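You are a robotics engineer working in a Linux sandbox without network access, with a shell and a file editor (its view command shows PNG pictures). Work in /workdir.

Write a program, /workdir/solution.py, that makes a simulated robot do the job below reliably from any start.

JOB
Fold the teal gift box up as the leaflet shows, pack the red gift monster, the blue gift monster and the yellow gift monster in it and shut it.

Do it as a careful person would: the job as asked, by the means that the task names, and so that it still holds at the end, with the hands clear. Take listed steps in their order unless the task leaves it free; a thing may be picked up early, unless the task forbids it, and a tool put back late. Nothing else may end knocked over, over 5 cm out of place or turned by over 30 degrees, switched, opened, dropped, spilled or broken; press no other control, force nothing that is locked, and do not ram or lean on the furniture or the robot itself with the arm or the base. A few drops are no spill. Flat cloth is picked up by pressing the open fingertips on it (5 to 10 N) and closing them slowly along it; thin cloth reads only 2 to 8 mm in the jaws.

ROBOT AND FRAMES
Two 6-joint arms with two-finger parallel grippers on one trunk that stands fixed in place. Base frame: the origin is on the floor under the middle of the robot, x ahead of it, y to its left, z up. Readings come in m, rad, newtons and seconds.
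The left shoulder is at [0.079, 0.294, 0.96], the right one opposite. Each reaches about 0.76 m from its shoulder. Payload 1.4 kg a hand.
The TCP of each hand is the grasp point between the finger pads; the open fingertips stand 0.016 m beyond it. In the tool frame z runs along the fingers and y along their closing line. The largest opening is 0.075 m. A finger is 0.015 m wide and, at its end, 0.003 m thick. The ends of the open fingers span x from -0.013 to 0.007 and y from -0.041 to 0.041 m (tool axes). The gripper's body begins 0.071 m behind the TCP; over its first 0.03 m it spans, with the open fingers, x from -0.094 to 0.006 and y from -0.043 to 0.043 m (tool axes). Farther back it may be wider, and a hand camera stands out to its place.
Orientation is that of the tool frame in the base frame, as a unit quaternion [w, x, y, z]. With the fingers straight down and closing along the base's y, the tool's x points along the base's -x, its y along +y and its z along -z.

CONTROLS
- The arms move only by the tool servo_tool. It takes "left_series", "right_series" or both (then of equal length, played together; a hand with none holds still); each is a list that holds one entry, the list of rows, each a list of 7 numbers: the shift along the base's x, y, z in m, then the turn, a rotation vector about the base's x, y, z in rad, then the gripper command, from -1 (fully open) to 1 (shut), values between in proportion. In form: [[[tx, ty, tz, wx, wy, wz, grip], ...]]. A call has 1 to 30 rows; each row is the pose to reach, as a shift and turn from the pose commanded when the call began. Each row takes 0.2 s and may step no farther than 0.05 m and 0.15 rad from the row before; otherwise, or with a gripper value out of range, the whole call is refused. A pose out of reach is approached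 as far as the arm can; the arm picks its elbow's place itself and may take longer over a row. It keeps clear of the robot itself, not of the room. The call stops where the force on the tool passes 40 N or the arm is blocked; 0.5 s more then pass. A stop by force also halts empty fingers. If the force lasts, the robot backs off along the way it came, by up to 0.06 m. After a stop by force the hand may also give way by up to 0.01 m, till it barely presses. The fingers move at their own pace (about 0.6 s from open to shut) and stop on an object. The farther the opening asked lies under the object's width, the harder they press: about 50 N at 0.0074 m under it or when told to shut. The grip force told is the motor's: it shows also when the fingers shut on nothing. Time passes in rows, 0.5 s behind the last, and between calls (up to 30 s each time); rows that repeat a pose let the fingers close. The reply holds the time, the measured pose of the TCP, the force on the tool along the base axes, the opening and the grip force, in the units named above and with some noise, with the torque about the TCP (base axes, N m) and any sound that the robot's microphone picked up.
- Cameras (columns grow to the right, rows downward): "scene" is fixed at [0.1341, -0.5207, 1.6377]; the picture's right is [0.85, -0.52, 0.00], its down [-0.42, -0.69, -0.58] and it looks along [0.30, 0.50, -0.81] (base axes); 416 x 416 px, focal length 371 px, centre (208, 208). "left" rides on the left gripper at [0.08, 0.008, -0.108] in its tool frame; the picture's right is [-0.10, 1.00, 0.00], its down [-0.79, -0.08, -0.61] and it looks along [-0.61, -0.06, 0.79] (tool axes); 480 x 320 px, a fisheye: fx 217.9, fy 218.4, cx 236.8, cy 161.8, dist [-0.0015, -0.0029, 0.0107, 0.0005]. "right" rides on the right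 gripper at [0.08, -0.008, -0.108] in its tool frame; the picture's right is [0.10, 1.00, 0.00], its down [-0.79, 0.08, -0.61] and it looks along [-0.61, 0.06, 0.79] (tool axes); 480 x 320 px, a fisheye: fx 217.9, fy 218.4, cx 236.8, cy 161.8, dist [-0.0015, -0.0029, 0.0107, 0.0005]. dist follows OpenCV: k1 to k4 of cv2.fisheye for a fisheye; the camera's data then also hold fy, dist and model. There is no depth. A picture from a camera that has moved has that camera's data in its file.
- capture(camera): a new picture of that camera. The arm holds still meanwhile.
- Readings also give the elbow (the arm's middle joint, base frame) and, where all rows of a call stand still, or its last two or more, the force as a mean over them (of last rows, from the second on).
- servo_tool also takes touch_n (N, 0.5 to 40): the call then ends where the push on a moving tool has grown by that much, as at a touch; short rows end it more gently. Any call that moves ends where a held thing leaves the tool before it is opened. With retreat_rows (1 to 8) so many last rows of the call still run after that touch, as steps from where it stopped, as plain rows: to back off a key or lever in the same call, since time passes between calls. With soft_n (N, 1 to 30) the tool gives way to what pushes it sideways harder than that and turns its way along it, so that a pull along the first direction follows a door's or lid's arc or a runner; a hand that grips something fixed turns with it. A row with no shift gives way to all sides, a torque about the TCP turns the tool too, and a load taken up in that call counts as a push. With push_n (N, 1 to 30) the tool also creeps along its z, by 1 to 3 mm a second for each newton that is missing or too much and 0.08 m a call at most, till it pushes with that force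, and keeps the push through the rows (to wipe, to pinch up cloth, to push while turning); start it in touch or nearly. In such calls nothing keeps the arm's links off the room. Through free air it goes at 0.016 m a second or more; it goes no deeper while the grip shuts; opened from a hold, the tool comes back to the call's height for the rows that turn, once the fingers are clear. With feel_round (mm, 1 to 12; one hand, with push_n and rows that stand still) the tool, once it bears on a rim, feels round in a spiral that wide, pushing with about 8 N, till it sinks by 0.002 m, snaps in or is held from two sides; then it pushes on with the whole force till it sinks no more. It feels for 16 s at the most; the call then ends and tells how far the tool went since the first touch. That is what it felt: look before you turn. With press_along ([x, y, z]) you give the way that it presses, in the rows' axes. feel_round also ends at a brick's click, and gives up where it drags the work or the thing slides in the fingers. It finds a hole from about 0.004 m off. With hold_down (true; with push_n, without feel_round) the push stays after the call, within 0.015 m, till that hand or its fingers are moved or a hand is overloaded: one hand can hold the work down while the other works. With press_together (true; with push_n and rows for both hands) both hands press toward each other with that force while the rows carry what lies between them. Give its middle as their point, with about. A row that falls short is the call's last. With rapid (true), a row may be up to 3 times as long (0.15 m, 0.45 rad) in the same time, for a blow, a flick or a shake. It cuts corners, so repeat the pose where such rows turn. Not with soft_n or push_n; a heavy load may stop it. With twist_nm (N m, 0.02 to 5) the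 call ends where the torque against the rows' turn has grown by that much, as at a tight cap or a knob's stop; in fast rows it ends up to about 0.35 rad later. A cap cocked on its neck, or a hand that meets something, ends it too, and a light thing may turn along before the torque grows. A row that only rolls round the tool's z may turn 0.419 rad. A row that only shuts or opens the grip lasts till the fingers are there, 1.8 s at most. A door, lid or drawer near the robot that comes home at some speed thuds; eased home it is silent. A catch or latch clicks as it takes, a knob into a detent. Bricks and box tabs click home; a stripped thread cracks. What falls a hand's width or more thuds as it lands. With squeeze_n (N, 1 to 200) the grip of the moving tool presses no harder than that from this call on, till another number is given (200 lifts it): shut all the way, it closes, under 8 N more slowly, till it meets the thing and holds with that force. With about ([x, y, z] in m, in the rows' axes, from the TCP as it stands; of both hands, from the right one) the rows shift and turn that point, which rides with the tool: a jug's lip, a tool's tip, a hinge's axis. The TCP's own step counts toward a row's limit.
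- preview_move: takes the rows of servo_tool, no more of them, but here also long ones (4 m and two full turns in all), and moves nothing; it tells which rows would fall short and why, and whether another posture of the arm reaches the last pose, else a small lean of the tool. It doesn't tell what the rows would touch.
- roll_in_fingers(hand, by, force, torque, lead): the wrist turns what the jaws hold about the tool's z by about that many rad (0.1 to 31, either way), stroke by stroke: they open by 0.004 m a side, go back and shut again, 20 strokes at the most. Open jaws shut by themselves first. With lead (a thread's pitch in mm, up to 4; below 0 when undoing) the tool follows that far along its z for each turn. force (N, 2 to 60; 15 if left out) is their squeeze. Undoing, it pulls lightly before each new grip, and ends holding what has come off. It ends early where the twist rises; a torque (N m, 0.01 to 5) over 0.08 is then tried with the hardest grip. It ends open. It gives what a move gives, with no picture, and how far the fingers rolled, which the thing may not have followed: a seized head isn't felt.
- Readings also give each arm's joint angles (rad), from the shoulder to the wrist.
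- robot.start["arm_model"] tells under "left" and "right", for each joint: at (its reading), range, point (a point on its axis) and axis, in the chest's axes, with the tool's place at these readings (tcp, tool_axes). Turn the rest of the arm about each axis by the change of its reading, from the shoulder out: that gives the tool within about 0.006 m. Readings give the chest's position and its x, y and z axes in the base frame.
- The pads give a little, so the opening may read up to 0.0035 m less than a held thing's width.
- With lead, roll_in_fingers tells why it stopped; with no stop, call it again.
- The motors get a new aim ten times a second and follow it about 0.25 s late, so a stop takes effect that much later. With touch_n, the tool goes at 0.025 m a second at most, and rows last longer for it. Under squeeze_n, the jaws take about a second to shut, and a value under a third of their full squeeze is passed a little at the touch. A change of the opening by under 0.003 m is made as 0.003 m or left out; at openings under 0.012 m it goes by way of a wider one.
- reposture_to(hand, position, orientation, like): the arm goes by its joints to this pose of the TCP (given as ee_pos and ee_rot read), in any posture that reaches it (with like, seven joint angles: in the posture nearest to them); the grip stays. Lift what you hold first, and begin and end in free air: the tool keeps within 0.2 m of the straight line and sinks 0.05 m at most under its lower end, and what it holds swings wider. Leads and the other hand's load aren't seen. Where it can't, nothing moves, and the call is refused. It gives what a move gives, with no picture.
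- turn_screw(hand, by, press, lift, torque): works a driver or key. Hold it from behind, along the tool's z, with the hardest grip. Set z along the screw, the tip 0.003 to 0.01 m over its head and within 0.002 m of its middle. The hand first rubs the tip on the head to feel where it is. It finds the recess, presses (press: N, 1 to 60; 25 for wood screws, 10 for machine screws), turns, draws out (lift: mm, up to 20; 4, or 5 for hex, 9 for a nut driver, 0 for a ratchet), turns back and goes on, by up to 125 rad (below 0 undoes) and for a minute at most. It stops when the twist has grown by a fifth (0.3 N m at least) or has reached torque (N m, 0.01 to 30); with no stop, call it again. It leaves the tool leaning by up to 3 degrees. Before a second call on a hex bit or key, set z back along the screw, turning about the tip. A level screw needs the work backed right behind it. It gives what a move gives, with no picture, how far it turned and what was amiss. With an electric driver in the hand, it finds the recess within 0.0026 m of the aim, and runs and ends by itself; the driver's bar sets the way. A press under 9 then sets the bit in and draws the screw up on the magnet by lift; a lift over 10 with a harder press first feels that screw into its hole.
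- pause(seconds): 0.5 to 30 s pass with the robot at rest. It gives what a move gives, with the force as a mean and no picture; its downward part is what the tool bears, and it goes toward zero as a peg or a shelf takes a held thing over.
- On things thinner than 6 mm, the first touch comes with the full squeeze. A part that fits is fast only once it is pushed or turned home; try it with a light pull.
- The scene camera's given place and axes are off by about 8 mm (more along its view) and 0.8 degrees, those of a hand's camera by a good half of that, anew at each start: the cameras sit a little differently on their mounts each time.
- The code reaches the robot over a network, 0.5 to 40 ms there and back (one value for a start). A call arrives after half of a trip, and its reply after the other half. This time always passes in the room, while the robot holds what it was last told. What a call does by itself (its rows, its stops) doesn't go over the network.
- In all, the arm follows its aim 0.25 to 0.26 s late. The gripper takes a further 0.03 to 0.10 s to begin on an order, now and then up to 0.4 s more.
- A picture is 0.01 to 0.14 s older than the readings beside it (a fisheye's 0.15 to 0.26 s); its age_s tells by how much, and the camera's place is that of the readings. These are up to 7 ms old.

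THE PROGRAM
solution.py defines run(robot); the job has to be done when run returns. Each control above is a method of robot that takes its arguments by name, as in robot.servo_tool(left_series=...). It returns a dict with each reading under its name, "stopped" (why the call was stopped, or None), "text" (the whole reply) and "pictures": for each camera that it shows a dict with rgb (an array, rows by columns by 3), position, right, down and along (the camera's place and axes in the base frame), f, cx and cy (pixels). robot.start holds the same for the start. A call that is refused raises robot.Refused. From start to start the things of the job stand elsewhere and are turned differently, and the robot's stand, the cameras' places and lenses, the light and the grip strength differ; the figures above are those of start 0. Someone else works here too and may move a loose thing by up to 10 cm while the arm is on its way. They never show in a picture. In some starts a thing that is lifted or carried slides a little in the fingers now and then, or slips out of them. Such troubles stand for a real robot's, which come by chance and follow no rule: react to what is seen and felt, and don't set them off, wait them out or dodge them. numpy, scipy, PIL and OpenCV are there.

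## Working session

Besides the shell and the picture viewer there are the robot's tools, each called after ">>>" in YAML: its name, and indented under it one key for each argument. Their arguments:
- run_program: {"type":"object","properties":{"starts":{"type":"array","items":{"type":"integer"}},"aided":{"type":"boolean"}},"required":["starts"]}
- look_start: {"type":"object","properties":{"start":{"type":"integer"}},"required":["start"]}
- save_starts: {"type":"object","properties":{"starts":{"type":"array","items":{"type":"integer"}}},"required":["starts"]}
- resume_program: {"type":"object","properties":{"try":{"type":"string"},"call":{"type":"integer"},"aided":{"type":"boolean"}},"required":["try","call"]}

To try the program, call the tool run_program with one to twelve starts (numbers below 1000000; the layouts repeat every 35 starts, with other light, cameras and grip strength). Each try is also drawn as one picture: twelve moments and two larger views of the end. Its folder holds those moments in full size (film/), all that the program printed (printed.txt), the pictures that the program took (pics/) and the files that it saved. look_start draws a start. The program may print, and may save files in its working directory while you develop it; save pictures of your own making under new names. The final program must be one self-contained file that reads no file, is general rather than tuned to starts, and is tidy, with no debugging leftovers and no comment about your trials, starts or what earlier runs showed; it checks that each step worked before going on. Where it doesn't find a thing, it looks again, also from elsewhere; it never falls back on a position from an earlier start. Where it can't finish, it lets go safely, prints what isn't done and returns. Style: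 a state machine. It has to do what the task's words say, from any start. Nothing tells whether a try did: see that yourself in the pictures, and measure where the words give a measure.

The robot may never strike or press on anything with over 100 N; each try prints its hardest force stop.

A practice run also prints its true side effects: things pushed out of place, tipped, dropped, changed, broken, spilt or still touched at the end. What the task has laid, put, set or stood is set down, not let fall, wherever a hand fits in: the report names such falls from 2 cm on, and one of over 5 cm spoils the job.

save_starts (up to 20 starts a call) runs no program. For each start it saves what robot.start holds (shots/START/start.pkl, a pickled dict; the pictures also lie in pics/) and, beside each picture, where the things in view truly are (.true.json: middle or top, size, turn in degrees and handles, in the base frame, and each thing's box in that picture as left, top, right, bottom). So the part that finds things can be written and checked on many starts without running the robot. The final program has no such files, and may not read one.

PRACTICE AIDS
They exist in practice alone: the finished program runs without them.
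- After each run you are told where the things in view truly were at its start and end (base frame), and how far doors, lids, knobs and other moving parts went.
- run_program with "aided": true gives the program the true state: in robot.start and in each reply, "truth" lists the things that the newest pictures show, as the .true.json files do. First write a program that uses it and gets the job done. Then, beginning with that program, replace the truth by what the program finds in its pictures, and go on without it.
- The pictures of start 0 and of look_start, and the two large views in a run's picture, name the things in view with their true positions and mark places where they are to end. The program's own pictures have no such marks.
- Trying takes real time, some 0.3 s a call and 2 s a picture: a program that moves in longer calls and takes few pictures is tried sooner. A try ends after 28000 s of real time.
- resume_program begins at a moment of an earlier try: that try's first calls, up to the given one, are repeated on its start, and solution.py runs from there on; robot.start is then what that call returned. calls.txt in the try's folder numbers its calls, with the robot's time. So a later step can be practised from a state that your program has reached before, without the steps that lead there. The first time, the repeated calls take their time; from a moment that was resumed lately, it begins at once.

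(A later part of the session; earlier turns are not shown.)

```bash
cd /workdir && cat src/e_job.py
```

```text
# ---------------------------------------------------------------- the job
STOP = ()
NEXT = 'wait'
K_SIDE = 12.0    # N mm per degree


def rest(most):
    return max(0.0, 0.6 * (most - 10))


def side_name(s):
    return "left side" if s < 0 else "right side"


def crease(B, name, s):
    """A frame on the crease of a panel that hangs on the flat part of the box, with the panel toward s times x."""
    _, (x, y), out, _ = PANELS[name]
    return B.sub(rot(z=np.degrees(np.arctan2(s * out[1], s * out[0]))), (x, y + 12 * ("wing" in name), MID))


def swung(s, angle, r, off=0):
    """In a crease's frame, the place r from the crease and off behind the panel."""
    return s * (r * cos(angle) + off * sin(angle)), 0, r * sin(angle) - off * cos(angle)


class Job(Rig):
    FIRST = "drag"

    def step(self, state):
        return getattr(self, state)()

    def look(self):
        return self.robot.box()

    def rep(self, tag, *arms, **k):
        rep(self, tag, *arms, **k)

    def drag(self):
        L, R = self.arms
        L.offset = np.array([-11.4, 10.9, -1.6, 4.2, 2.1, -11.]) * 1e-3
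        R.offset = np.array([-21.9, 13.9, -5.9, 12.2, -31.7, 14.2]) * 1e-3
        L.reach = R.reach = np.array([0, 0, -4.0])
        self.move({R: Way(WORLD, (330, -250, 900), aim(-20, 0, yaw=-90)), L: Way(WORLD, (330, 200, 900), aim(yaw=-90))}, hold=3)
        self.robot.capture(camera="left")
        goal = np.array([410, 170, -85.0])
        for _ in range(2):
            box = self.look()
            B, p = box.frame, np.array([-40, 0, 3.0])
            if norm((goal - box.place) * (1, 1, 4)) < 15:
                break
            way = (goal - box.place)[:2] / norm((goal - box.place)[:2])
            self.move({L: [Way(B, p + (0, 0, 25), aim(), OPEN), Way(B, p, aim(), step=6), Way(B, p, aim(), push=(0, 0, -10), rows=2)]})
            self.rep("down", L)
            ways = []
            for k in np.linspace(0.1, 1, 10):
                F = on_table(*(box.place + (goal - box.place) * k))
                ways.append(Way(F, p, aim(), push=F.R.T @ np.r_[5 * way, -10], step=20))
            self.move({L: ways})
            self.rep("dragged", L)
            self.move({L: [Way(F, p, aim(), rows=2), Way(F, p + (0, 0, 40), aim())]})
            self.rep("up", L)
        return "scoop"

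    def scoop(self):
        L, R = self.arms
        B, holder = self.look().frame, aim(-30, 12)
        self.move({L: Way(B, (-152, 0, 25), aim(5), OPEN, 1), R: Way(B, (120, 0, 25), holder, 0)})
        self.move({R: [Way(B, (120, 0, 3), holder, step=6), Way(B, (120, 0, 3), holder, push=(0, 0, -18), rows=3)],
                   L: [Way(B, (-150, 0, 0), aim(5), None, 1, (0, 0, -1), step=6), Way(B, (-150, 0, 0), aim(5), None, 1, (0, 0, -1), rows=2),
                       Way(B, (-138, 0, 0), aim(5), None, 1, (7, 0, -2), rows=4)]})
        self.rep("push", L, R)
        c = B.local(L.pose()((0, OPEN / 2, 16))) + (0, 0, 16)
        self.move({L: [Way(B, c, aim(5), None, 1, (7, 0, 0), rows=7), Way(B, c, aim(5, 35), None, 1, (7, 0, 0), turn=4),
                       Way(B, c, aim(32, 35), None, 1, (4.3, 0, 0), turn=5), Way(B, c, aim(49, 35), None, 1, (3, 0, 0), turn=5),
                       Way(B, c + (10, 0, -3), aim(57, 29), None, 1, (1, 0, 0), turn=5), Way(B, c + (22, 0, -5), aim(64, 15), None, 1, turn=5)]})
        self.rep("in", L)
        self.move({L: Way(L.pose(L.goal), (0, 0, 16), EYE, 0, rows=4)}, hold=2)
        self.rep("grip", L)
        self.move({R: [Way(B, (120, 0, 10), holder, rows=3), Way(B, (190, 0, 100), aim(-45, 15), 45)]})
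        self.B = B
        return "raise_sides"

    def on_side(self, B, s, angle, r=17, pitch=15, **k):
        return Way(B, (s * (89 + r * cos(angle)), 0, MID + r * sin(angle)), aim(-s * (90 - angle), pitch), **k)

    def raise_sides(self):
        L, R = self.arms
        B = self.B
        self.move({L: [Way(B, (-106, 0, 50), aim(64, 15), step=15), Way(B, (-106, 0, 105), aim(80, 15), step=15)],
                   R: Way(B, (160, 0, 58), aim(-64, 25), 50, -1)})
        self.move({R: Way(B, (108, 0, 33), aim(-64, 25), 50, -1, step=15)})
        self.rep("under", L, R, F=B)
        up = B.sub(at=(0, 0, 45))
        self.move({L: self.on_side(up, -1, 18, step=10), R: self.on_side(up, 1, 26, 22, 25, finger=-1, step=5)})
        self.rep("level", L, R, F=B)
        self.move({L: self.on_side(up, -1, 26, rows=4), R: self.on_side(up, 1, 26, 22, 25, gap=0, finger=-1, rows=4)}, hold=2)
        self.rep("grip", L, R, F=B)
        self.move({a: [self.on_side(B.sub(at=(0, 0, 45 * min(1, 1.6 * (1 - k)))), a.side, 26 + 70 * k, 20 + 3 * a.side, 20 + 5 * a.side)
                       for k in np.linspace(0.1, 1, 10)] for a in self.arms})
        self.rep("both", L, R, F=B)
        self.move({a: [self.on_side(B, a.side, x, 20 + 3 * a.side, 20 + 5 * a.side) for x in np.linspace(89, 55, 5)]
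                   + [self.on_side(B, a.side, 52, 20 + 3 * a.side, 20 + 5 * a.side, gap=30, rows=2), self.on_side(B, a.side, 52, 75, 20)] for a in self.arms})
        self.rep("free", L, R, F=B)
        return "left_side"

    def hold(self, arm, B, at, R, force=12):
        at = np.array([*at, CARD])
        return [Way(B, at + (0, 0, 65), R, 0, stay=1), Way(B, at + (0, 0, 22), R, step=25), Way(B, at, R, step=6), Way(B, at, R, push=(0, 0, -force), rows=3)]

    def let_go(self, arm):
        f = arm.pose(arm.goal)
        return [Way(WORLD, f((0, 0, 16)), f.R, rows=2), Way(WORLD, f((0, 0, 16)) + (0, 0, 75), f.R)]

    def press_side(self, arm, other, top):
        box = self.look()
        B, s, name, r = box.frame, arm.side, side_name(arm.side), 37
        start = box.angles[name]

        def at(angle, r=r, off=0, force=0, **k):
            push = force * np.array([-s * sin(angle), 0, cos(angle)]) - (0, 0, force / 4)
            return Way(B, B.local(box.panel(name, angle)((s * (89 + r), 0, -off))), aim(-s * 48, 15), 30, -s, push, **k)
        self.move({other: self.hold(other, B, (-s * 25, 0), aim(s * 35, 15)), arm: [at(start, 70, 10), at(start, r, 8)]})
        self.rep("ready", arm, other)
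        self.move({arm: [at(a, force=min(5 + (a - 60) / 40, 0.15 * (a - start))) for a in np.linspace(start, 135, 10)]})
        self.rep("135", arm)
        force = 7
        for _ in range(5):
            self.move({arm: at(top, force=force, rows=2)})
            x, _, z = B.local(arm.pose()((0, -s * arm.opening / 2, 16)))
            angle = np.degrees(np.arctan2(z - MID - 2.5, s * x - 89)) % 360
            self.rep(f"top {angle:.0f}", arm)
            if angle > top - 2:
                break
            force += min(4, 0.8 + 0.2 * (top - angle))
        self.move({arm: [at(a, force=max(0, a - 90) / 12) for a in np.linspace(145, 82, 7)] + [at(78, 80, 10)], other: []})
        self.move({other: self.let_go(other)})
        self.rep("off", arm)

    def left_side(self):
        self.press_side(self.left, self.right, 160)
        return "right_side"

    def right_side(self):
        self.press_side(self.right, self.left, 160)
        return "left_ears"

    def fold_ear(self, arm, s, end, tilt, pitch):
        """end: -1 front ear, 1 back ear."""
        box = self.look()
        B, side = box.frame, side_name(s)
        ear, start = side[:-4] + ("front ear" if end < 0 else "back ear"), box.angles[side]
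        flank = -26 if end < 0 else 7

        def at(angle, lean, gap, off=0, high=0, force=0, near=0, **k):
            F = box.bent({side: lean}).panel(ear, angle)
            t = np.interp(angle, (25, 65, 140, 175), (38, 35, 35, 38) if end < 0 else (40, 35, 35, 38))
            gap = min(gap, t * sin(max(90, angle)) + np.interp(angle, (115, 150, 175), (26, 7, 0)))
            p = F((s * (89 + 46), end * (71 + t), -8 * max(0, cos(angle))))
            push = force * 44 / t * F.R[:, 2] @ B.R * (angle < 100, 1, 0)
            ways = [Way(B, B.local(p) + (s * off, -end * near, high), aim(-s * tilt, a), gap, s, push, (flank, 0, -4), **k)
                    for a in np.arange(np.interp(angle, (0, 60), pitch), -20, -2)]
            return next(way for way in ways if not meets_trunk(way.tool(), 3))
        out = 14 - 58 * sin(box.angles[ear])
        self.move({arm: [at(0, start, 30, out, 45, near=18, stay=2), at(0, start, 30, out, near=18, step=20, stay=1)]})
        self.rep("beside", arm)
        lean = 75 if end < 0 else 83
        self.move({arm: [at(0, start, 30, 20, force=0.4, near=11, step=12), at(0, 89, 30, force=0.9, near=5, step=12), at(15, 89, 30, force=1.3),
                         at(30, 87, 35, force=1.4), at(45, 85, 42, force=1.4), at(60, lean + 4, 56, force=1.4)]})
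        self.rep("begun", arm)
        self.move({arm: [at(a, lean, 70, force=1 + a / 140) for a in (75, 90, 105, 120, 135)]})
        self.rep("swept", arm)
        shut = at(175, 88 - tilt, 2, rows=2)
        self.move({arm: [at(150, lean, 26, force=2.2), at(163, 88 - tilt, 15, force=2.4), shut]}, hold=2)
        self.rep("pinched", arm)

        def outside(x, gap, high=0, **k):
            return Way(B, (s * x, B.local(shut.at)[1], 48 + high), B.R.T @ shut.R, gap, -s, point=(flank, 0, -4), **k)
        self.move({arm: [outside(93, 20), outside(91, OPEN, rows=4, stay=1), outside(100, OPEN, 10), outside(105, OPEN, 50)]})
        self.rep("off", arm)

    def left_ears(self):
        L, R = self.arms
        B = self.look().frame
        self.move({R: self.hold(R, B, (25, 0), aim(-35, 15)), L: Way(B, (-150, -90, 85), aim(15, 5))})
        self.fold_ear(L, -1, -1, 10, (0, 8))
        self.fold_ear(L, -1, 1, 15, (8, 8))
        self.move({R: self.let_go(R)})
        return "right_ears"

    def right_ears(self):
        L, R = self.arms
        B = self.look().frame
        self.move({R: Way(B, (140, -80, 100), aim(-22, 5)), L: self.hold(L, B, (-25, 0), aim(35, 15))})
        self.fold_ear(R, 1, -1, 12, (0, 8))
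        self.fold_ear(R, 1, 1, 22, (33, 33))
        self.move({L: self.let_go(L), R: Way(B, (170, -60, 120), aim(-30, 25))})
        return "tip_forward"

    def rock(self, end, angle, grip):
        """Tip the box over its front (end -1) or back (1) crease, so that this wall stays up a little."""
        L = self.left
        B = self.look().frame

        def at(a, back=0, **k):
            F = B.turned(rot(x=-end * a), np.array([0, 74 * end, 0]))
            way = Way(F, grip((0, 0, 16)) + (0, 0, back), grip.R, **k)
            way.push = np.array([0, 0, -min(3.0, a / 5)])
            return way
        self.move({L: [at(0, 65, gap=36, stay=1), at(0, step=15), at(0, gap=0, stay=2)]})
        self.rep("grip", L)
        self.move({L: [at(a, turn=5) for a in np.linspace(0, angle, 11)[1:]]})
        self.rep("tipped", L, F=B)
        self.move({L: [at(a) for a in np.linspace(angle, 0, 8)[1:]] + [at(0, gap=36, stay=2), at(0, 70)]})
        self.rep("back", L, F=B)

    def tip_forward(self):
        self.rock(-1, 54, Way(WORLD, (-55, 71, 22), aim(0, 0, -90)).tool())
        return "front_wall"

    def take_wall(self, arm, B, grip):
        self.move({arm: [grip(B, 65, gap=36, stay=1), grip(B, step=15), grip(B, gap=0, stay=2)]})
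        self.rep("taken", arm)

    def raise_panel(self, arm, other, name, grip, goal, slant, top=92):
        """The other hand tips the box, so that this one can take the panel by its edge and bend it up."""
        B, s = self.look().frame, arm.side

        def tipped(angle):
            return goal.turned(rot(x=angle), np.array([0, -74, 0]))

        def edge(tip, angle, r=22, **k):
            return Way(crease(tipped(tip), name, s), swung(s, angle, r), aim(-s * (90 - angle), slant), **k)

        def under(out, low, **k):
            return Way(crease(tipped(tip), name, s), (s * out, 0, -low), aim(-s * (90 - first), slant), OPEN, -s, **k)
        tip, first = (14, 30) if "wing" in name else (19, 14)
        self.move({arm: edge(tip, 55, 150, gap=60)})
        self.take_wall(other, B, grip)
        self.move({other: [grip(B, 10, step=5), grip(goal, 10, step=15, turn=5), grip(tipped(tip), stay=1)]})
        self.rep("moved", other, F=goal)
        self.move({arm: [under(75, 26, stay=1), under(22, 32, step=15, stay=1), edge(tip, first, gap=0, finger=-s, rows=5, stay=2)]})
        self.rep("edge", arm, F=goal)
        if arm.opening < 1:
            raise Halt("missed")
        path = [(tip * max(0, 1 - (a - first) / 48), a) for a in np.linspace(first, top, int((top - first) / 8) + 1)[1:]]
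        self.move({arm: [edge(*p, turn=12) for p in path], other: [grip(tipped(p[0])) for p in path]})
        self.rep("up", arm, other, F=goal)
        free = rest(top) + 22
        self.move({arm: [edge(0, a) for a in np.linspace(top, free + 5, 4)[1:]] + [edge(0, free, gap=60, rows=3, stay=1), edge(0, free, 80)]})
        self.rep("off", arm)

    def press_panel(self, arm, name, slant, r=33):
        box, s = self.look(), arm.side
        C, start = crease(box.frame, name, s), box.angles[name]

        def at(angle, r=r, off=0, force=0, **k):
            push = force * np.array([-s * sin(angle), 0, cos(angle)]) - (0, 0, force / 4)
            return Way(C, swung(s, angle, r, off), aim(-s * np.interp(angle, (60, 120), (48, 38)), slant), 30, -s, push, **k)
        self.move({arm: [at(start, 70, 10), at(start, r + 5, 6)]})
        self.rep("ready", arm)
        self.move({arm: [at(a, force=min(4.5 + (a - 60) / 50, 0.14 * (a - start))) for a in np.linspace(start, 135, 10)]})
        self.rep("135", arm)
        self.move({arm: [at(150, force=6.5), at(165, force=7.5), at(174, force=11, rows=3)]}, hold=1)
        self.rep("top", arm)
        self.move({arm: [at(a, force=max(0, a - 100) / 14) for a in np.linspace(165, 90, 7)] + [at(80, 90, 10)]})
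        self.rep("off", arm)

    def wing(self, arm, other):
        s, name = arm.side, side_name(arm.side)[:-4] + "lid wing"

        def grip(F, high=0, **k):
            return Way(F, (-s * 89.5, 15, 26 + high), aim(0, 5 - 5 * s), **k)
        goal = on_table(340, 130, -90)
        self.raise_panel(arm, other, name, grip, goal, 23 + 9 * s)
        self.move({other: [grip(goal, gap=36, stay=2), grip(goal, 60)]})
        self.move({other: self.hold(other, self.look().frame, (-s * 25, 195), aim(s * (26 - 4 * s), 12 - 4 * s), 8)})
        self.press_panel(arm, name, 15 + 5 * s)
        self.move({other: self.let_go(other)})
        self.rep("done", arm)

    def right_wing(self):
        self.wing(self.right, self.left)
        return "back_wall"

    def left_wing(self):
        self.wing(self.left, self.right)
        return "right_wing"

    def back_wall(self):
        """The left hand turns the box to the left and rolls it over onto its back wall."""
        L, R = self.arms
        B, goal = self.look().frame, on_table(400, 50, 0)

        def grip(F, high=0, **k):
            return Way(F, (0, -70, 24 + high), aim(0, 38, 0, -90), **k)

        def rolled(angle, **k):
            way = grip(goal.turned(rot(x=-angle), np.array([0, 74, 0])), **k)
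            way.push = np.array([0, 0, -min(2.5, angle / 10)])
            return way
        self.move({R: Way(WORLD, (400, -150, 880), aim(-20, 20, yaw=-90))})
        self.take_wall(L, B, grip)
        self.move({L: [grip(B, 5, step=5), grip(goal, 5, step=15, turn=6), grip(goal, stay=1)]})
        self.rep("carried", L, F=goal)
        self.move({L: [rolled(a) for a in np.linspace(0, 90, 15)[1:]]}, hold=1)
        self.rep("rolled", L, F=goal)
        self.move({L: [rolled(a) for a in np.linspace(90, 0, 13)[1:]] + [grip(goal, gap=40, stay=2), grip(goal, 60)]})
        self.rep("back", L, F=goal)
        return "lid_flap"

    def lid_flap(self):
        L = self.left
        box = self.look()
        B, wall = box.frame, box.angles["back wall"]

        def edge(lid, angle, r=22, along=0, slant=35, **k):
            hinge = crease(B.turned(rot(x=lid), np.array([0, 74, MID])), "lid flap", -1)
            return Way(hinge, np.add(swung(-1, angle, r), (0, along, 0)), aim(90 - angle, slant), **({"turn": 12} | k))
        self.move({L: [Way(B, (-120, 100, 200), aim(20, 35, 0, -90), OPEN), edge(wall, 10, 30, -120, stay=1), edge(wall, 8, 22, -10, step=20, stay=1)]})
        self.rep("around", L, F=B)
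        self.move({L: edge(wall, 5, along=-10, gap=0, rows=4, stay=2)})
        self.rep("edge", L, F=B)
        top = 120
        self.move({L: [edge(wall + (25 - wall) * k, 5 + (top - 5) * k, along=-10) for k in np.linspace(0, 1, 15)[1:]]}, hold=1)
        self.rep("flap in", L, F=B)
        free = rest(top) + 8
        self.move({L: [edge(25 + (wall - 25) * k, top + (free - top) * k, along=-10) for k in np.linspace(0, 1, 6)[1:]]
                   + [edge(wall, free, along=-10, gap=60, rows=3, stay=1), edge(wall, free, 70, -30), Way(B, (-100, 240, 200), aim(50, 35, 0, -90))]})
        self.rep("off", L, F=B)
        return "pack"

    def pack(self):
        L, R = self.arms
        self.robot.capture(camera="scene")
        toys = sorted((t for n, t in self.robot.truth.items() if n.startswith("gift monster")), key=lambda t: -t["centre"][1])
        for toy, spot in zip(toys, ((-40, 32), (36, 32), (-40, -24))):
            x, y, _ = np.array(toy["centre"]) * 1000
            radial = np.degrees(np.arctan2(y + 300, x - 60))
            T, B = on_table(x, y, radial - 90 + wrap(4 * (toy["yaw"] - radial)) / 4), self.look().frame
            lean = 35

            def take(high, **k):
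                return Way(T, (0, 0, 17 + high), aim(0, lean), point=(-3, 0, 6), **k)

            def put(high, **k):
                return Way(B, (*spot, 17 + high), aim(0, lean, 0, -12), point=(-3, 0, 6), **k)
            self.move({R: [take(80, gap=OPEN, stay=2), take(30, stay=1)]})
            self.settle(R)
            self.move({R: [take(6, step=10), take(6, gap=26, stay=4)]})
            self.rep(f"taken {self.reply['right_finger_force']}", R, F=T)
            self.move({R: [take(90, step=25), put(90, stay=1), put(45, step=20, stay=1)]})
            self.settle(R)
            self.move({R: put(4, step=10, stay=1)})
            self.rep("put", R)
            self.move({R: [put(4, gap=56, stay=2), put(90, step=25)]})
            print([(np.round(B.local(np.array(t["centre"]) * 1000)), t["tilt"]) for n, t in self.robot.truth.items() if n.startswith("gift monster")])
        return "shut"

    def on_lid(self, box, wall, lid, d=122, off=0, force=0, drag=0, B=None, **k):
        """The left fingertips on the outside of the lid, d from its crease."""
        F = box.bent({"back wall": wall, "lid": lid}).panel("lid")
        at, push = box.frame.local(F((0, 123 + d, -off))), box.frame.R.T @ F.R @ (0, -drag, force)
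        return Way(B or box.frame, at, aim(np.interp(wall + lid, (40, 90, 160), (82, 60, 35)), np.interp(wall + lid, (40, 120), (38, 20)), 0, -90), 0, push=push, **k)

    def shut(self):
        L, R = self.arms
        box = self.look()
        B, start = box.frame, box.angles["back wall"]

        def weigh(back=0, high=0, force=0, **k):
            return Way(B, (82, -20 - back, 51 + high), aim(-66, 5, 0, -90), 0, push=(0, 0, -force), **k)
        first = self.on_lid(box, start, 0, 118, 20, step=20)
        back = first.at + B.R @ (-30, 36, 0)
        self.move({L: [Way(WORLD, back + B.R @ (0, 0, 110), first.R, 0, stay=1), Way(WORLD, back, first.R, stay=2), first],
                   R: [weigh(0, 60, stay=1), weigh(0, 20, stay=1), weigh(step=8), weigh(force=11, rows=3)]})
        self.rep("ready", L, R)
        self.move({L: [self.on_lid(box, a, 0, d, force=f, drag=0.8 * f) for a, d, f in (
            (start, 118, 0), (38, 114, 0.2), (46, 108, 0.4), (54, 100, 0.6), (62, 90, 0.9), (70, 80, 1.2), (77, 70, 1.5), (84, 62, 1.8), (90, 56, 2.2))]})
        self.rep("upright", L, R)
        self.move({L: [self.astride(box, a, 54, gap, 3.5) for a, gap in ((5, 10), (10, 20), (15, 30), (20, 40), (25, 50), (30, 60), (35, 70))]})
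        self.rep("leaning", L, R)
        self.move({L: [self.astride(box, a, 54, 70, 3.2) for a in (42, 47)]})
        self.rep("low", L, R)
        self.move({R: [weigh(rows=3), weigh(15, 6, step=10), weigh(100, 15)]})
        self.rep("free", L, R)
        return "tuck"

    def astride(self, box, lid, d, gap, force, drag=0, wall=90, ahead=0, **k):
        """The left hand's front fingertip on the lid, d from its crease, and the other behind the back wall."""
        F = box.bent({"back wall": wall, "lid": lid}).panel("lid")
        at, push = box.frame.local(F((0, 123 + d, 0))), box.frame.R.T @ F.R @ (0, -drag, force) - (0, ahead, 0)
        tilt = np.interp(lid, (0, 35, 50, 60, 70, 80, 90), (60, 43, 43, 42, 38, 33, 25))
        return Way(box.frame, at, aim(tilt, np.interp(lid, (0, 30), (27, 20)), 0, -90), gap, -1, push, **k)

    def tuck(self):
        L, R = self.arms
        box = self.look()
        B = box.frame

        def steer(y, z, tilt, force=0, **k):
            return Way(B, (5, y, z), aim(tilt, 15, 0, -90), 0, push=(0, force, 0), **k)

        def press(lid, force, ahead=0, gap=70, **k):
            return self.astride(box, lid, 54, gap, force, ahead=ahead, **k)
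        self.move({R: steer(-125, 80, -10, stay=1), L: press(60, 3, rows=3)})
        self.rep("before", L, R)
        self.move({R: [steer(-100, 80, -8, step=12), steer(-90, 76, -8, 0.5), steer(-83, 70, -10, 1.5), steer(-76, 65, -14, 2.6), steer(-69, 61, -20, 3.7), steer(-62, 59, -27, 4.5)],
                   L: [press(60, 3, rows=4), press(61, 3, 1.5, rows=2), press(63, 3.6, 3, rows=2)]})
        self.rep("bent", L, R)
        self.move({R: steer(-62, 59, -27, 4.5, rows=3), L: press(71, 8, 3, rows=3)})
        self.rep("near", L, R)
        self.move({R: steer(-63, 59, -33, 4.5, rows=3), L: press(78, 11, 3, rows=3)})
        self.rep("in", L, R)
        self.move({R: steer(-110, 70, -33, rows=4), L: press(80, 8, 0, rows=4)})
        self.rep("off", L, R)
        for force in 10, 15, 20:
            self.move({L: press(90, force, rows=3)}, hold=1)
            self.rep(f"press {force}", L)
        self.move({L: [press(90, 0, rows=3), Way(B, (0, 80, 150), aim(25, 20, 0, -90), OPEN), Way(B, (-60, 220, 180), aim(25, 20, 0, -90), OPEN)]}, hold=5)
        self.rep("clear", L)
        return None

    def wait(self):
        for _ in range(4):
            self.robot.pause(seconds=30)
            self.robot.capture(camera="scene")
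            print(self.robot.truth["lid"]["now"], self.robot.truth["back wall"]["now"], self.robot.truth["lid"]["n"])

    def front_wall(self):
        L, R = self.arms
        box = self.look()
        B, start = box.frame, box.angles["front wall"]

        def inner(wall, top, fold):
            return box.bent({"front wall": wall, "wall top": top, "inner wall": fold}).panel("inner wall")

        def lift(wall, force, gap=OPEN, off=(0, 0, 0), **k):
            curl = 2 * force
            return Way(B, B.local(inner(wall, curl, curl)((-10, -176, 0))) + (0, 0, -np.interp(wall, (20, 30), (14, 20))) + off, aim(15, 0, -90), gap, -1, (0, force, 0), **({'step': 12} | k))

        def bend(wall, top, pitch, force, gap=0, r=26, **k):
            return Way(B, B.local(inner(wall, top, 90 - pitch - wall - top)((-10, -130 - r, MID))), aim(15, pitch, -90), gap,
                       push=(0, -force * sin(wall), -force * cos(wall)), **k)

        def over(wall, top, fold, gap, push=(0, 0), off=(0, 0, 0), **k):
            F, total = inner(wall, top, fold), wall + top + fold
            edge = B.local(F((-10, -176, 0))) + (0, -5, -11)
            face = B.local(F((-10, -166, 0))) + (0, np.interp(total, (150, 210), (-2.5, 0)), 0)
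            p = edge + (face - edge) * np.clip((total - 85) / 30, 0, 1)
            return Way(B, p + off, aim(15, 0, -90), gap, 1, (0, *push), **({'step': 10} | k))
        self.move({R: self.hold(R, B, (25, 35), aim(-38, 15, 40)), L: [Way(B, (-90, -60, 110), aim(15, 0, -45)), lift(start, 0, off=(0, -7, 80), stay=1), lift(start, 0, off=(0, -7, 0), step=15)]})
        self.rep("ready", L, R)
        self.move({L: [lift(start, 0.5, off=(0, 2, 0), stay=1), lift(30, 1), lift(40, 1.1), lift(50, 1.3), lift(60, 1.5), lift(72, 1.7, 60), lift(85, 2, 45), lift(90, 3, 45, stay=1)]})
        self.rep("first", L, R)
        self.move({L: [lift(70, 1.2, 40), lift(55, 0.5, 40), lift(42, 0, 40, (0, -10, 0)), lift(42, 0, 40, (0, -10, 40), stay=1),
                       over(40, 0, 0, 0, off=(0, -10, 30), stay=1), over(40, 0, 0, 0, off=(0, -10, -3), step=15)]})
        self.rep("second", L, R)
        self.move({L: [over(41, 0, 0, 0, (0.6, 0), (0, 2, -3), stay=1), over(50, 2, 1, 0, (0.9, 0), (0, 1, -2)), over(60, 3, 2, 0, (1.2, 0)), over(76, 4, 4, 15, (1.7, 0)),
                       over(90, 8, 7, 40, (3.2, -1))]})
        self.rep("upright", L, R)
        self.move({L: [over(91, 18, 13, 55, (5, -3)), over(91, 36, 12, 70, (4, -3.6)), over(91, 55, 11, 75, (2.8, -4))]})
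        self.rep("up", L, R)
        self.move({L: [over(90, 75, 10, 75, (1.5, -4.5)), over(89, 88, 14, 75, (0.5, -6.3))]})
        self.rep("level", L, R)
        self.move({L: [over(85, 90, 32, 75, (-0.8, -7.2)), over(78, 90, 52, 65, (-1.5, -6.3))]})
        self.rep("over", L, R)
        self.move({L: [over(82, 90, 62, 40, (-1, -5), rows=2), over(88, 90, 75, 22, (0, -3), rows=2)]})
        self.rep("down", L, R)
        self.B = B
        return "latch"

    def latch(self):
        L, R = self.arms
        B = self.B

        def at(gap, down=0, y=0, z=14, pitch=0, **k):
            return Way(B, (-10, -70.5 + y, z), aim(15, pitch, -90), gap, push=(0, 0, -down), **k)
        for gap, down in (12, 3), (4, 6), (7.5, 10), (11, 10), (15, 5):
            self.move({L: at(gap, down, rows=2)}, hold=2)
            self.rep(f"pinched {gap} {down}", L)
            print(self.reply["text"][-200:] if "click" in self.reply["text"] else "")
        self.move({L: [at(40, stay=2), at(40, z=80)]})
        self.rep("off", L, R)
        self.move({R: self.let_go(R)})
        return None

    def seat(self):
        L, R = self.arms
        B = self.look().frame

        def at(z, down=0, **k):
            return Way(B, (-20, -69.5, z), aim(15, 5), 0, push=(0, 0, -down), **k)
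        self.move({L: [at(100, stay=2), at(65, stay=1)], R: Way(B, (170, -60, 120), aim(-30, 25))})
        self.rep("over", L)
        for down in 5, 10, 16, 24, 30:
            self.move({L: at(54, down, step=6, rows=2)}, hold=1)
            self.rep(f"press {down}", L)
        self.move({L: [at(54, rows=3), at(100)]})
        self.rep("off", L)
        self.robot.capture(camera="left")
        return None
```

```bash
cd /workdir && cat src/z_dev.py; cat o.sh; cat view.py; cat dry.py; cat tmp/t1.py; cat tmp/vis.py; cat tmp/layouts.py
```

```text
# ---------------------------------------------------------------- development harness
import glob, os, pickle, sys, traceback
np.set_printoptions(precision=3, suppress=True, linewidth=220)
AB = {n: ''.join(w[0] for w in n.split()).upper() if ' ' in n else n.upper() for n in CREASES}


class Tap:
    """Counts and logs calls, and keeps the truth."""
    def __init__(s, robot):
        s.robot = robot; s.Refused = robot.Refused; s.start = robot.start; s.n = 0; s.truth = {}; s.log = []; s.job = None; s.tag = ''
        s.last = robot.start; s.note(robot.start)
    def note(s, r):
        for t in r.get('truth') or []:
            n = t['name'].replace('teal gift box', '').strip()
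            if n == 'gift monster': n += str(sum(k.startswith(n) and v['n'] == s.n for k, v in s.truth.items()))
            s.truth[n] = dict(t, n=s.n)
    def __getattr__(s, name):
        if name.startswith('__'): raise AttributeError(name)
        def call(**k):
            r = getattr(s.robot, name)(**k); s.n += 1; s.note(r)
            if 'left_ee_pos' in r: s.last = r
            odd = {x: r[x] for x in r if not x.startswith(('left_', 'right_', 'chest', 'left joints', 'right joints')) and x not in ('stopped', 'text', 'time', 'pictures', 'truth')}
            odd |= {'text': x for x in r['text'].split('\n') if 'click' in x or 'thud' in x}
            if r['stopped'] or odd: print('   ODD', s.n, r['stopped'], odd)
            arms = {a.name: dict(goal=a.goal.copy(), sent=a.sent_q.copy(), offset=a.offset.copy(), reach=a.reach.copy(), push=a.push.copy(), sense=a.sense.copy()) for a in s.job.arms} if s.job else {}
            s.log.append(dict(n=s.n, call=name, tag=s.tag, r={x: v for x, v in s.last.items() if x not in ('pictures', 'truth', 'arm_model')}, pics=r.get('pictures'), truth=dict(s.truth), arms=arms))
            return r
        return call
    def box(s):
        t = s.truth['']
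        return Box(t['centre'][0] * 1000, t['centre'][1] * 1000, t['yaw'], {n: s.truth[n]['now'] for n in CREASES if n in s.truth})
    def state(s):
        if '' not in s.truth: return ''
        b = s.truth['']
        return f"box {np.round(np.array(b['centre'])*1000).astype(int)} {b['yaw']:.0f} t{b['tilt']}{'' if b['n']==s.n else '?'} " + ' '.join(f"{AB[n]}={s.truth[n]['now']:.0f}{'' if s.truth[n]['n']==s.n else '?'}" for n in CREASES if n in s.truth and abs(s.truth[n]['now']) > 1.6)


def rep(job, tag, *arms, F=None):
    t = job.robot; F = F or t.box().frame; out = []
    for a in arms:
        f = a.force(a.sent_q - a.q - a.sense * a.friction(a.q))
        r = lambda v: ' '.join(f'{x:.0f}' for x in v)
        out.append(f"{a.name[0].upper()} tip({r(F.local(a.pose()((0,0,16))))}) err({r(-a.error() @ F.R)}) F({r(f @ F.R)}) g{a.opening:.1f}")
    print(f'{t.n:3d} {tag}:', ' '.join(out), '|', t.state())


def run(robot):
    sys.stdout = open('out.txt', 'w', buffering=1)
    tap = Tap(robot); st = int(os.getcwd().split('start')[-1].split('_')[0])
    if robot.start.get('time', 0) > 0:
        best = None
        for f in sorted(glob.glob(f'/workdir/runs/*start{st}*/ck_*.pkl')):
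            d = abs(float(f.split('_')[-1][:-4]) - robot.start['time'])
            if best is None or d <= best[0] + 1e-6: best = d, f
        print('resume', best)
        job, state, tap.n, truth = load_obj(best[1]); tap.truth = truth | tap.truth; job.robot = tap
        state = NEXT or state
        for a in job.arms: a.before = getattr(a, 'before', a.q)
        print('drift', [np.abs(a.q - np.array(robot.start[a.name + '_joint angles'])[JOINTS]).max() for a in job.arms] if 'left_joint angles' in robot.start else None)
    else:
        job, state = Job(tap), Job.FIRST
    tap.job = job; job.st = st
    try:
        while state and state not in STOP:
            tap.tag = state; print(f'== {state} after call {tap.n} t={tap.last.get("time")}')
            state = job.step(state)
            job.robot = None; save_obj((job, state, tap.n, tap.truth), f'ck_{tap.n}_{tap.last["time"]:.2f}.pkl'); job.robot = tap
        print(f'== END {state} after call {tap.n} t={tap.last.get("time")}', tap.state())
    except Exception:
        print(traceback.format_exc()[-200:] if isinstance(sys.exc_info()[1], Halt) else traceback.format_exc()[-700:]); print(tap.n, tap.state())
    finally:
        pickle.dump(tap.log, open('log.pkl', 'wb'))


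class _P(pickle.Pickler):
    def persistent_id(s, o): return o.__name__ if isinstance(o, type) and globals().get(o.__name__) is o and o.__name__ != 'Rotation' else None
class _U(pickle.Unpickler):
    def persistent_load(s, n): return globals()[n]
def save_obj(o, f):
    with open(f, 'wb') as h: _P(h).dump(o)
def load_obj(f): return _U(open(f, 'rb')).load()
#!/bin/sh
cat /workdir/runs/$(ls /workdir/runs | tail -1)/out.txt | sed 's/FW=[89].*IW=[0-9?]* //; s/LS=.*LBE=[0-9?]* //; s/RS=.*RBE=[0-9?]* *//' | tail -${1:-20}
"""Kinematic dry run and drawing."""
import sys,pickle,importlib.util,os,numpy as np,cv2
from scipy.spatial import ConvexHull
def load(path='/workdir/solution.py'):
    sp=importlib.util.spec_from_file_location('sol',path); m=importlib.util.module_from_spec(sp); sp.loader.exec_module(m); return m
S=load()
def boxpts(x,y,z): return np.array([(a,b,c) for a in x for b in y for c in z],float)
def hand_parts(gap):
    P=[]
    for s in (1,-1):
        g=gap/2
        P.append(np.array([(x,s*(g+y),16) for x in (-6,7) for y in (0,2.5)]+[(x,s*(g+y),-20) for x in (-42,7) for y in (0,11)],float))
        P.append(np.array([(x,s*(g+y),-20) for x in (-42,7) for y in (0,11)]+[(7,s*(g+y),-62) for y in (0,22)]+[(-94,s*(g+y),-60) for y in (0,10)]+[(x,s*(g+y),-71) for x in (-94,7) for y in (0,14)],float))
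    P.append(boxpts((-94,6),(-45,45),(-71,-90))); P.append(boxpts((-75,-13),(-31,31),(-90,-190)))
    P.append(boxpts((70,96),(-18,18),(-102,-128))); P.append(boxpts((-10,75),(-6,6),(-117,-129)))
    return P
def solids(box,hands,links=()):
    out=[]
    if box is not None:
        for n,(par,piv,o,poly) in S.PANELS.items():
            F=box.panel(n); p=np.array(poly,float)
            out.append((F(np.r_[np.c_[p,0*p[:,0]],np.c_[p,0*p[:,0]+3]]),(40,170,170),n))
    for (F,gap),col in zip(hands,((200,90,90),(90,90,210))):
        for p in hand_parts(gap): out.append((F(p),col,'hand'))
    for pts in links:
        for a,b in zip(pts,pts[1:]):
            c=boxpts((-22,22),(-22,22),(-22,22)); out.append((np.r_[a+c,b+c],(210,210,210),'link'))
    return out
def draw(sol,F,az,el,centre=(0,30,60),scale=1.0,size=(420,330),text=''):
    """Orthographic z-buffer drawing in frame F, seen from azimuth az (0 = from the box front) and elevation el."""
    V=S.rot(z=az)@S.rot(x=-el); right,fwd,up=V.T
    W,H=size; im=np.full((H,W,3),250,np.uint8); zb=np.full((H,W),1e9); ids=np.zeros((H,W),int); k=0
    sol=[(F(boxpts((-400,400),(-400,400),(-10,-0.2))),(235,215,180),'t')]+sol
    for pts,col,_ in sol:
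        p=F.local(pts)-centre; q=np.c_[W/2+scale*p@right,H/2-scale*p@up,p@fwd*scale]
        h=ConvexHull(q)
        for tri,eq in zip(h.simplices,h.equations):
            if eq[2]>-1e-3: continue
            m=np.zeros((H,W),np.uint8); cv2.fillConvexPoly(m,np.round(q[tri,:2]*16).astype(np.int32),1,shift=4)
            yy,xx=np.nonzero(m); z=np.clip(-(eq[0]*xx+eq[1]*yy+eq[3])/eq[2],q[tri,2].min(),q[tri,2].max()); ok=z<zb[yy,xx]; yy,xx=yy[ok],xx[ok]
            zb[yy,xx]=z[ok]; im[yy,xx]=np.array(col)*(0.72+0.28*(eq[:3]@[-0.4,-0.6,-0.7])); ids[yy,xx]=k
        k+=1
    e=(ids!=np.roll(ids,1,0))|(ids!=np.roll(ids,1,1)); im[e]=im[e]*0.55
    cv2.putText(im,text,(3,13),0,0.42,(0,0,0),1); return im
def sheet(ims,n,path='/workdir/tmp/a.png'):
    while len(ims)%n: ims.append(ims[0]*0+255)
    cv2.imwrite(path,np.vstack([np.hstack(ims[i:i+n]) for i in range(0,len(ims),n)])[...,::-1])
def start(s): return pickle.load(open(f'/workdir/shots/{s%35}/start.pkl','rb'))
def logbox(l):
    t=l['truth']['']; return S.Box(t['centre'][0]*1000,t['centre'][1]*1000,t['yaw'],{n:l['truth'][n]['now'] for n in S.CREASES if n in l['truth']})
def show(run,calls,views=((0,15),(90,10),(0,89)),per=1,**kw):
    log=pickle.load(open(f'/workdir/runs/{run}/log.pkl','rb')); st=start(13); arms=[S.Arm(n,st) for n in ('left','right')]; ims=[]
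    for l in log:
        if l['n'] not in calls: continue
        for a in arms: a.read(l['r']); a.offset=l['arms'][a.name]['offset']; a.reach=l['arms'][a.name]['reach']
        b=logbox(l); sol=solids(b,[(a.pose(),a.opening) for a in arms])
        ims+=[draw(sol,b.frame,*v,text=f"{l['n']} {l['tag']}",**kw) for v in views]
    sheet(ims,len(views)*per)
"""Dry run: ideal arms, the truth frozen at a given box."""
import sys,os; sys.path.insert(0,'/workdir')
from view import *
class Fake:
    Refused=Exception
    def __init__(s,box=None): s.start=start(13); s.b=box; s.frames=[]; s.rows=0; s.tip=0
    def box(s): return s.b
    def capture(s,**k): return {}
    def pause(s,**k): return {}
from scipy.optimize import nnls
def hdist(A,B):
    c=A.mean(0); A=A-c; B=B-c; w=1e4
    M=np.vstack([np.c_[A.T,-B.T],np.r_[np.full(len(A),w),np.zeros(len(B))],np.r_[np.zeros(len(A)),np.full(len(B),w)]])
    return nnls(M,np.r_[0,0,0,w,w],maxiter=2000)[1]
def hands_dist(h):
    P=[[F(p) for p in hand_parts(g)] for F,g in h]
    return min((round(hdist(a,b)),i,j) for i,a in enumerate(P[0]) for j,b in enumerate(P[1]))
def dry(states,box,setup=None,boxes={}):
    f=Fake(box); job=S.Job(f); job.st=13
    def send(rows):
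        for a,p in rows[-1].items(): a.sent_q=p[0]; a.sent=a.chain.pose(p[0]); a.q=a.goal.copy(); a.before=a.q; a.opening=max(a.gap,2); 
        f.rows+=len(rows)+2.5; job.reply=f.start|dict(stopped=None); return len(rows)
    def rep(tag,*a,**k): f.frames.append((tag,[(a.pose(),a.gap) for a in job.arms],getattr(job,'shown',None) or f.b,[a.chain.links(a.q)[1][[1,2,3,4,5]] for a in job.arms]))
    job.send=send
    play=job.play; f.close=[]; f.tray=[]; f.table=[]
    def plans(paths,old=job.plans):
        st=old(paths)
        for step in st:
            h=[(a.pose(step[a][0]),step[a][3]) if a in step else (a.pose(a.goal),a.gap) for a in job.arms]
            tray=f.b.frame.turned(S.rot(x=-f.tip),np.array([0,74,0]))(boxpts((-91,91),(-76,73),(0,53))); tag=f.frames[-1][0] if f.frames else ''
            for a,(F,g) in zip(job.arms,h):
                for i,p in list(enumerate(hand_parts(g)))[4:]: f.tray.append((round(hdist(F(p),tray)),a.name,i,tag)); f.table.append((round(F(p)[:,2].min()-740),a.name,i,tag))
            f.close.append((*hands_dist(h),f.frames[-1][0] if f.frames else ''))
        return st
    job.plans=plans
    for a in job.arms: a.observe=lambda l: None
    job.rep=rep
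    if setup: setup(job)
    for st in states:
        f.b=boxes.get(st,f.b); f.tip=0
        try: job.step(st)
        except S.Halt as e: print(st,'after',f.frames[-1][0] if f.frames else '',e); break
    print('time',round(f.rows*0.2),'closest',min(f.close,default=None),'tray',min(f.tray,default=None),'table',min(f.table,default=None)); return f
def showf(f,tags=None,views=((0,15),(90,10),(0,89)),per=1,links=False,**kw):
    ims=[]
    for tag,h,b,lk in f.frames:
        if tags is None or tag in tags: ims+=[draw(solids(b,h,lk if links else ()),b.frame,*v,text=tag,**kw) for v in views]
    sheet(ims,len(views)*per)
from vis import *
from layouts import layout
ims=[]
for s in range(35):
    st=start(s); t=time.time(); P=[S.Picture(st['pictures'][c]) for c in ('left','right','scene')]
    b=S.search_box(S.Box(430,150,0),P,200,180); t1=time.time()
    slack=np.r_[100,100,30,np.full(14,0.01)]
    f,cams,firm=S.fit_box(b,P,slack,(8,3),(20,14,10,10,7,5,3.5,2.5,1.7,1.2,0.9,0.7,0.7))
    T=np.array(layout(s)['box'])
    print(s,S.wrap(b.place-T).round(),S.wrap(f.place-T).round(1),[ (round(S.norm(p.camera.twist_to(c)[:3])),round(np.degrees(S.norm(p.camera.twist_to(c)[3:])),1)) for p,c in zip(P,cams)],round(t1-t,1),round(time.time()-t1,2))
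    if s in (0,9,21,5): ims+=[overlay(p,f,c) for p,c in zip(P,cams)]
tile(ims,3)
import sys,time; sys.path.insert(0,'/workdir')
from view import *
def overlay(p,box,cam=None):
    im=p.rgb.clip(0,255).astype(np.uint8).copy(); cam=cam or p.camera
    for u in p.pixels(p.outline): cv2.circle(im,tuple(np.int32(np.round(u))),0,(255,255,0),-1)
    if box is not None:
        uv=p.pixels(cam.local(box.rim())).clip(-2000,2000)
        for i in range(len(S.PANELS)): cv2.polylines(im,[np.int32(uv[S.RIM_PANEL==i]*8)],True,(255,0,80),1,cv2.LINE_AA,3)
    return im
def masks(p):
    im=p.rgb.clip(0,255).astype(np.uint8)//2; im[p.teal>0]=(0,220,220); im[p.wood>0]=(200,130,40); return im
def tile(ims,n,h=240,path='/workdir/tmp/a.png'):
    w=h*3//2; out=[]
    for im in ims:
        im=cv2.resize(im,(im.shape[1]*h//im.shape[0],h),interpolation=cv2.INTER_AREA); out.append(np.pad(im,((0,0),(0,w-im.shape[1]),(0,0))))
    sheet(out,n,path)
import sys; sys.path.insert(0,'/workdir')
from dev import *
WALL=[745,720,735,700,785,770,750,680,845,830,720,745,705,635,810,645,765,670,820,800,745,800,690,680,645,770,730,820,825,695,710,730,790,720,770]
def layout(s):
    T=truth(s); M=np.array([t['centre'] for k,t in T.items() if t['name']=='gift monster'])*1000
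    yaw=[t['yaw'] for t in T.values() if t['name']=='gift monster'][0]; c=M.mean(0)[:2]; a=np.radians(yaw); u=np.array([np.cos(a),np.sin(a)]); v=np.array([-u[1],u[0]])
    b=T['teal gift box']
    return dict(tray=np.array([c+i*55*u+j*125*v for i,j in ((1,1),(1,-1),(-1,-1),(-1,1))]),yaw=yaw,box=(b['centre'][0]*1000,b['centre'][1]*1000,b['yaw']),M=M,wall=WALL[s])
if __name__=='__main__':
  for s in range(35):
    l=layout(s); P=l['tray']; E=np.vstack([np.linspace(P[i],P[i-1],30) for i in range(4)])
    f=lambda x0: (E[abs(E[:,0]-x0)<110,1].max() if (abs(E[:,0]-x0)<110).any() else -300)+95
    print(s,'wall',l['wall'],'trayL',round(P[:,1].max()),'gap',round(l['wall']-P[:,1].max()),'ymin',[round(f(x)) for x in (360,420,470)],'box',np.round(l['box']).astype(int).tolist(),'far',round(np.hypot(l['M'][:,0]-60,l['M'][:,1]+300).max()))
```

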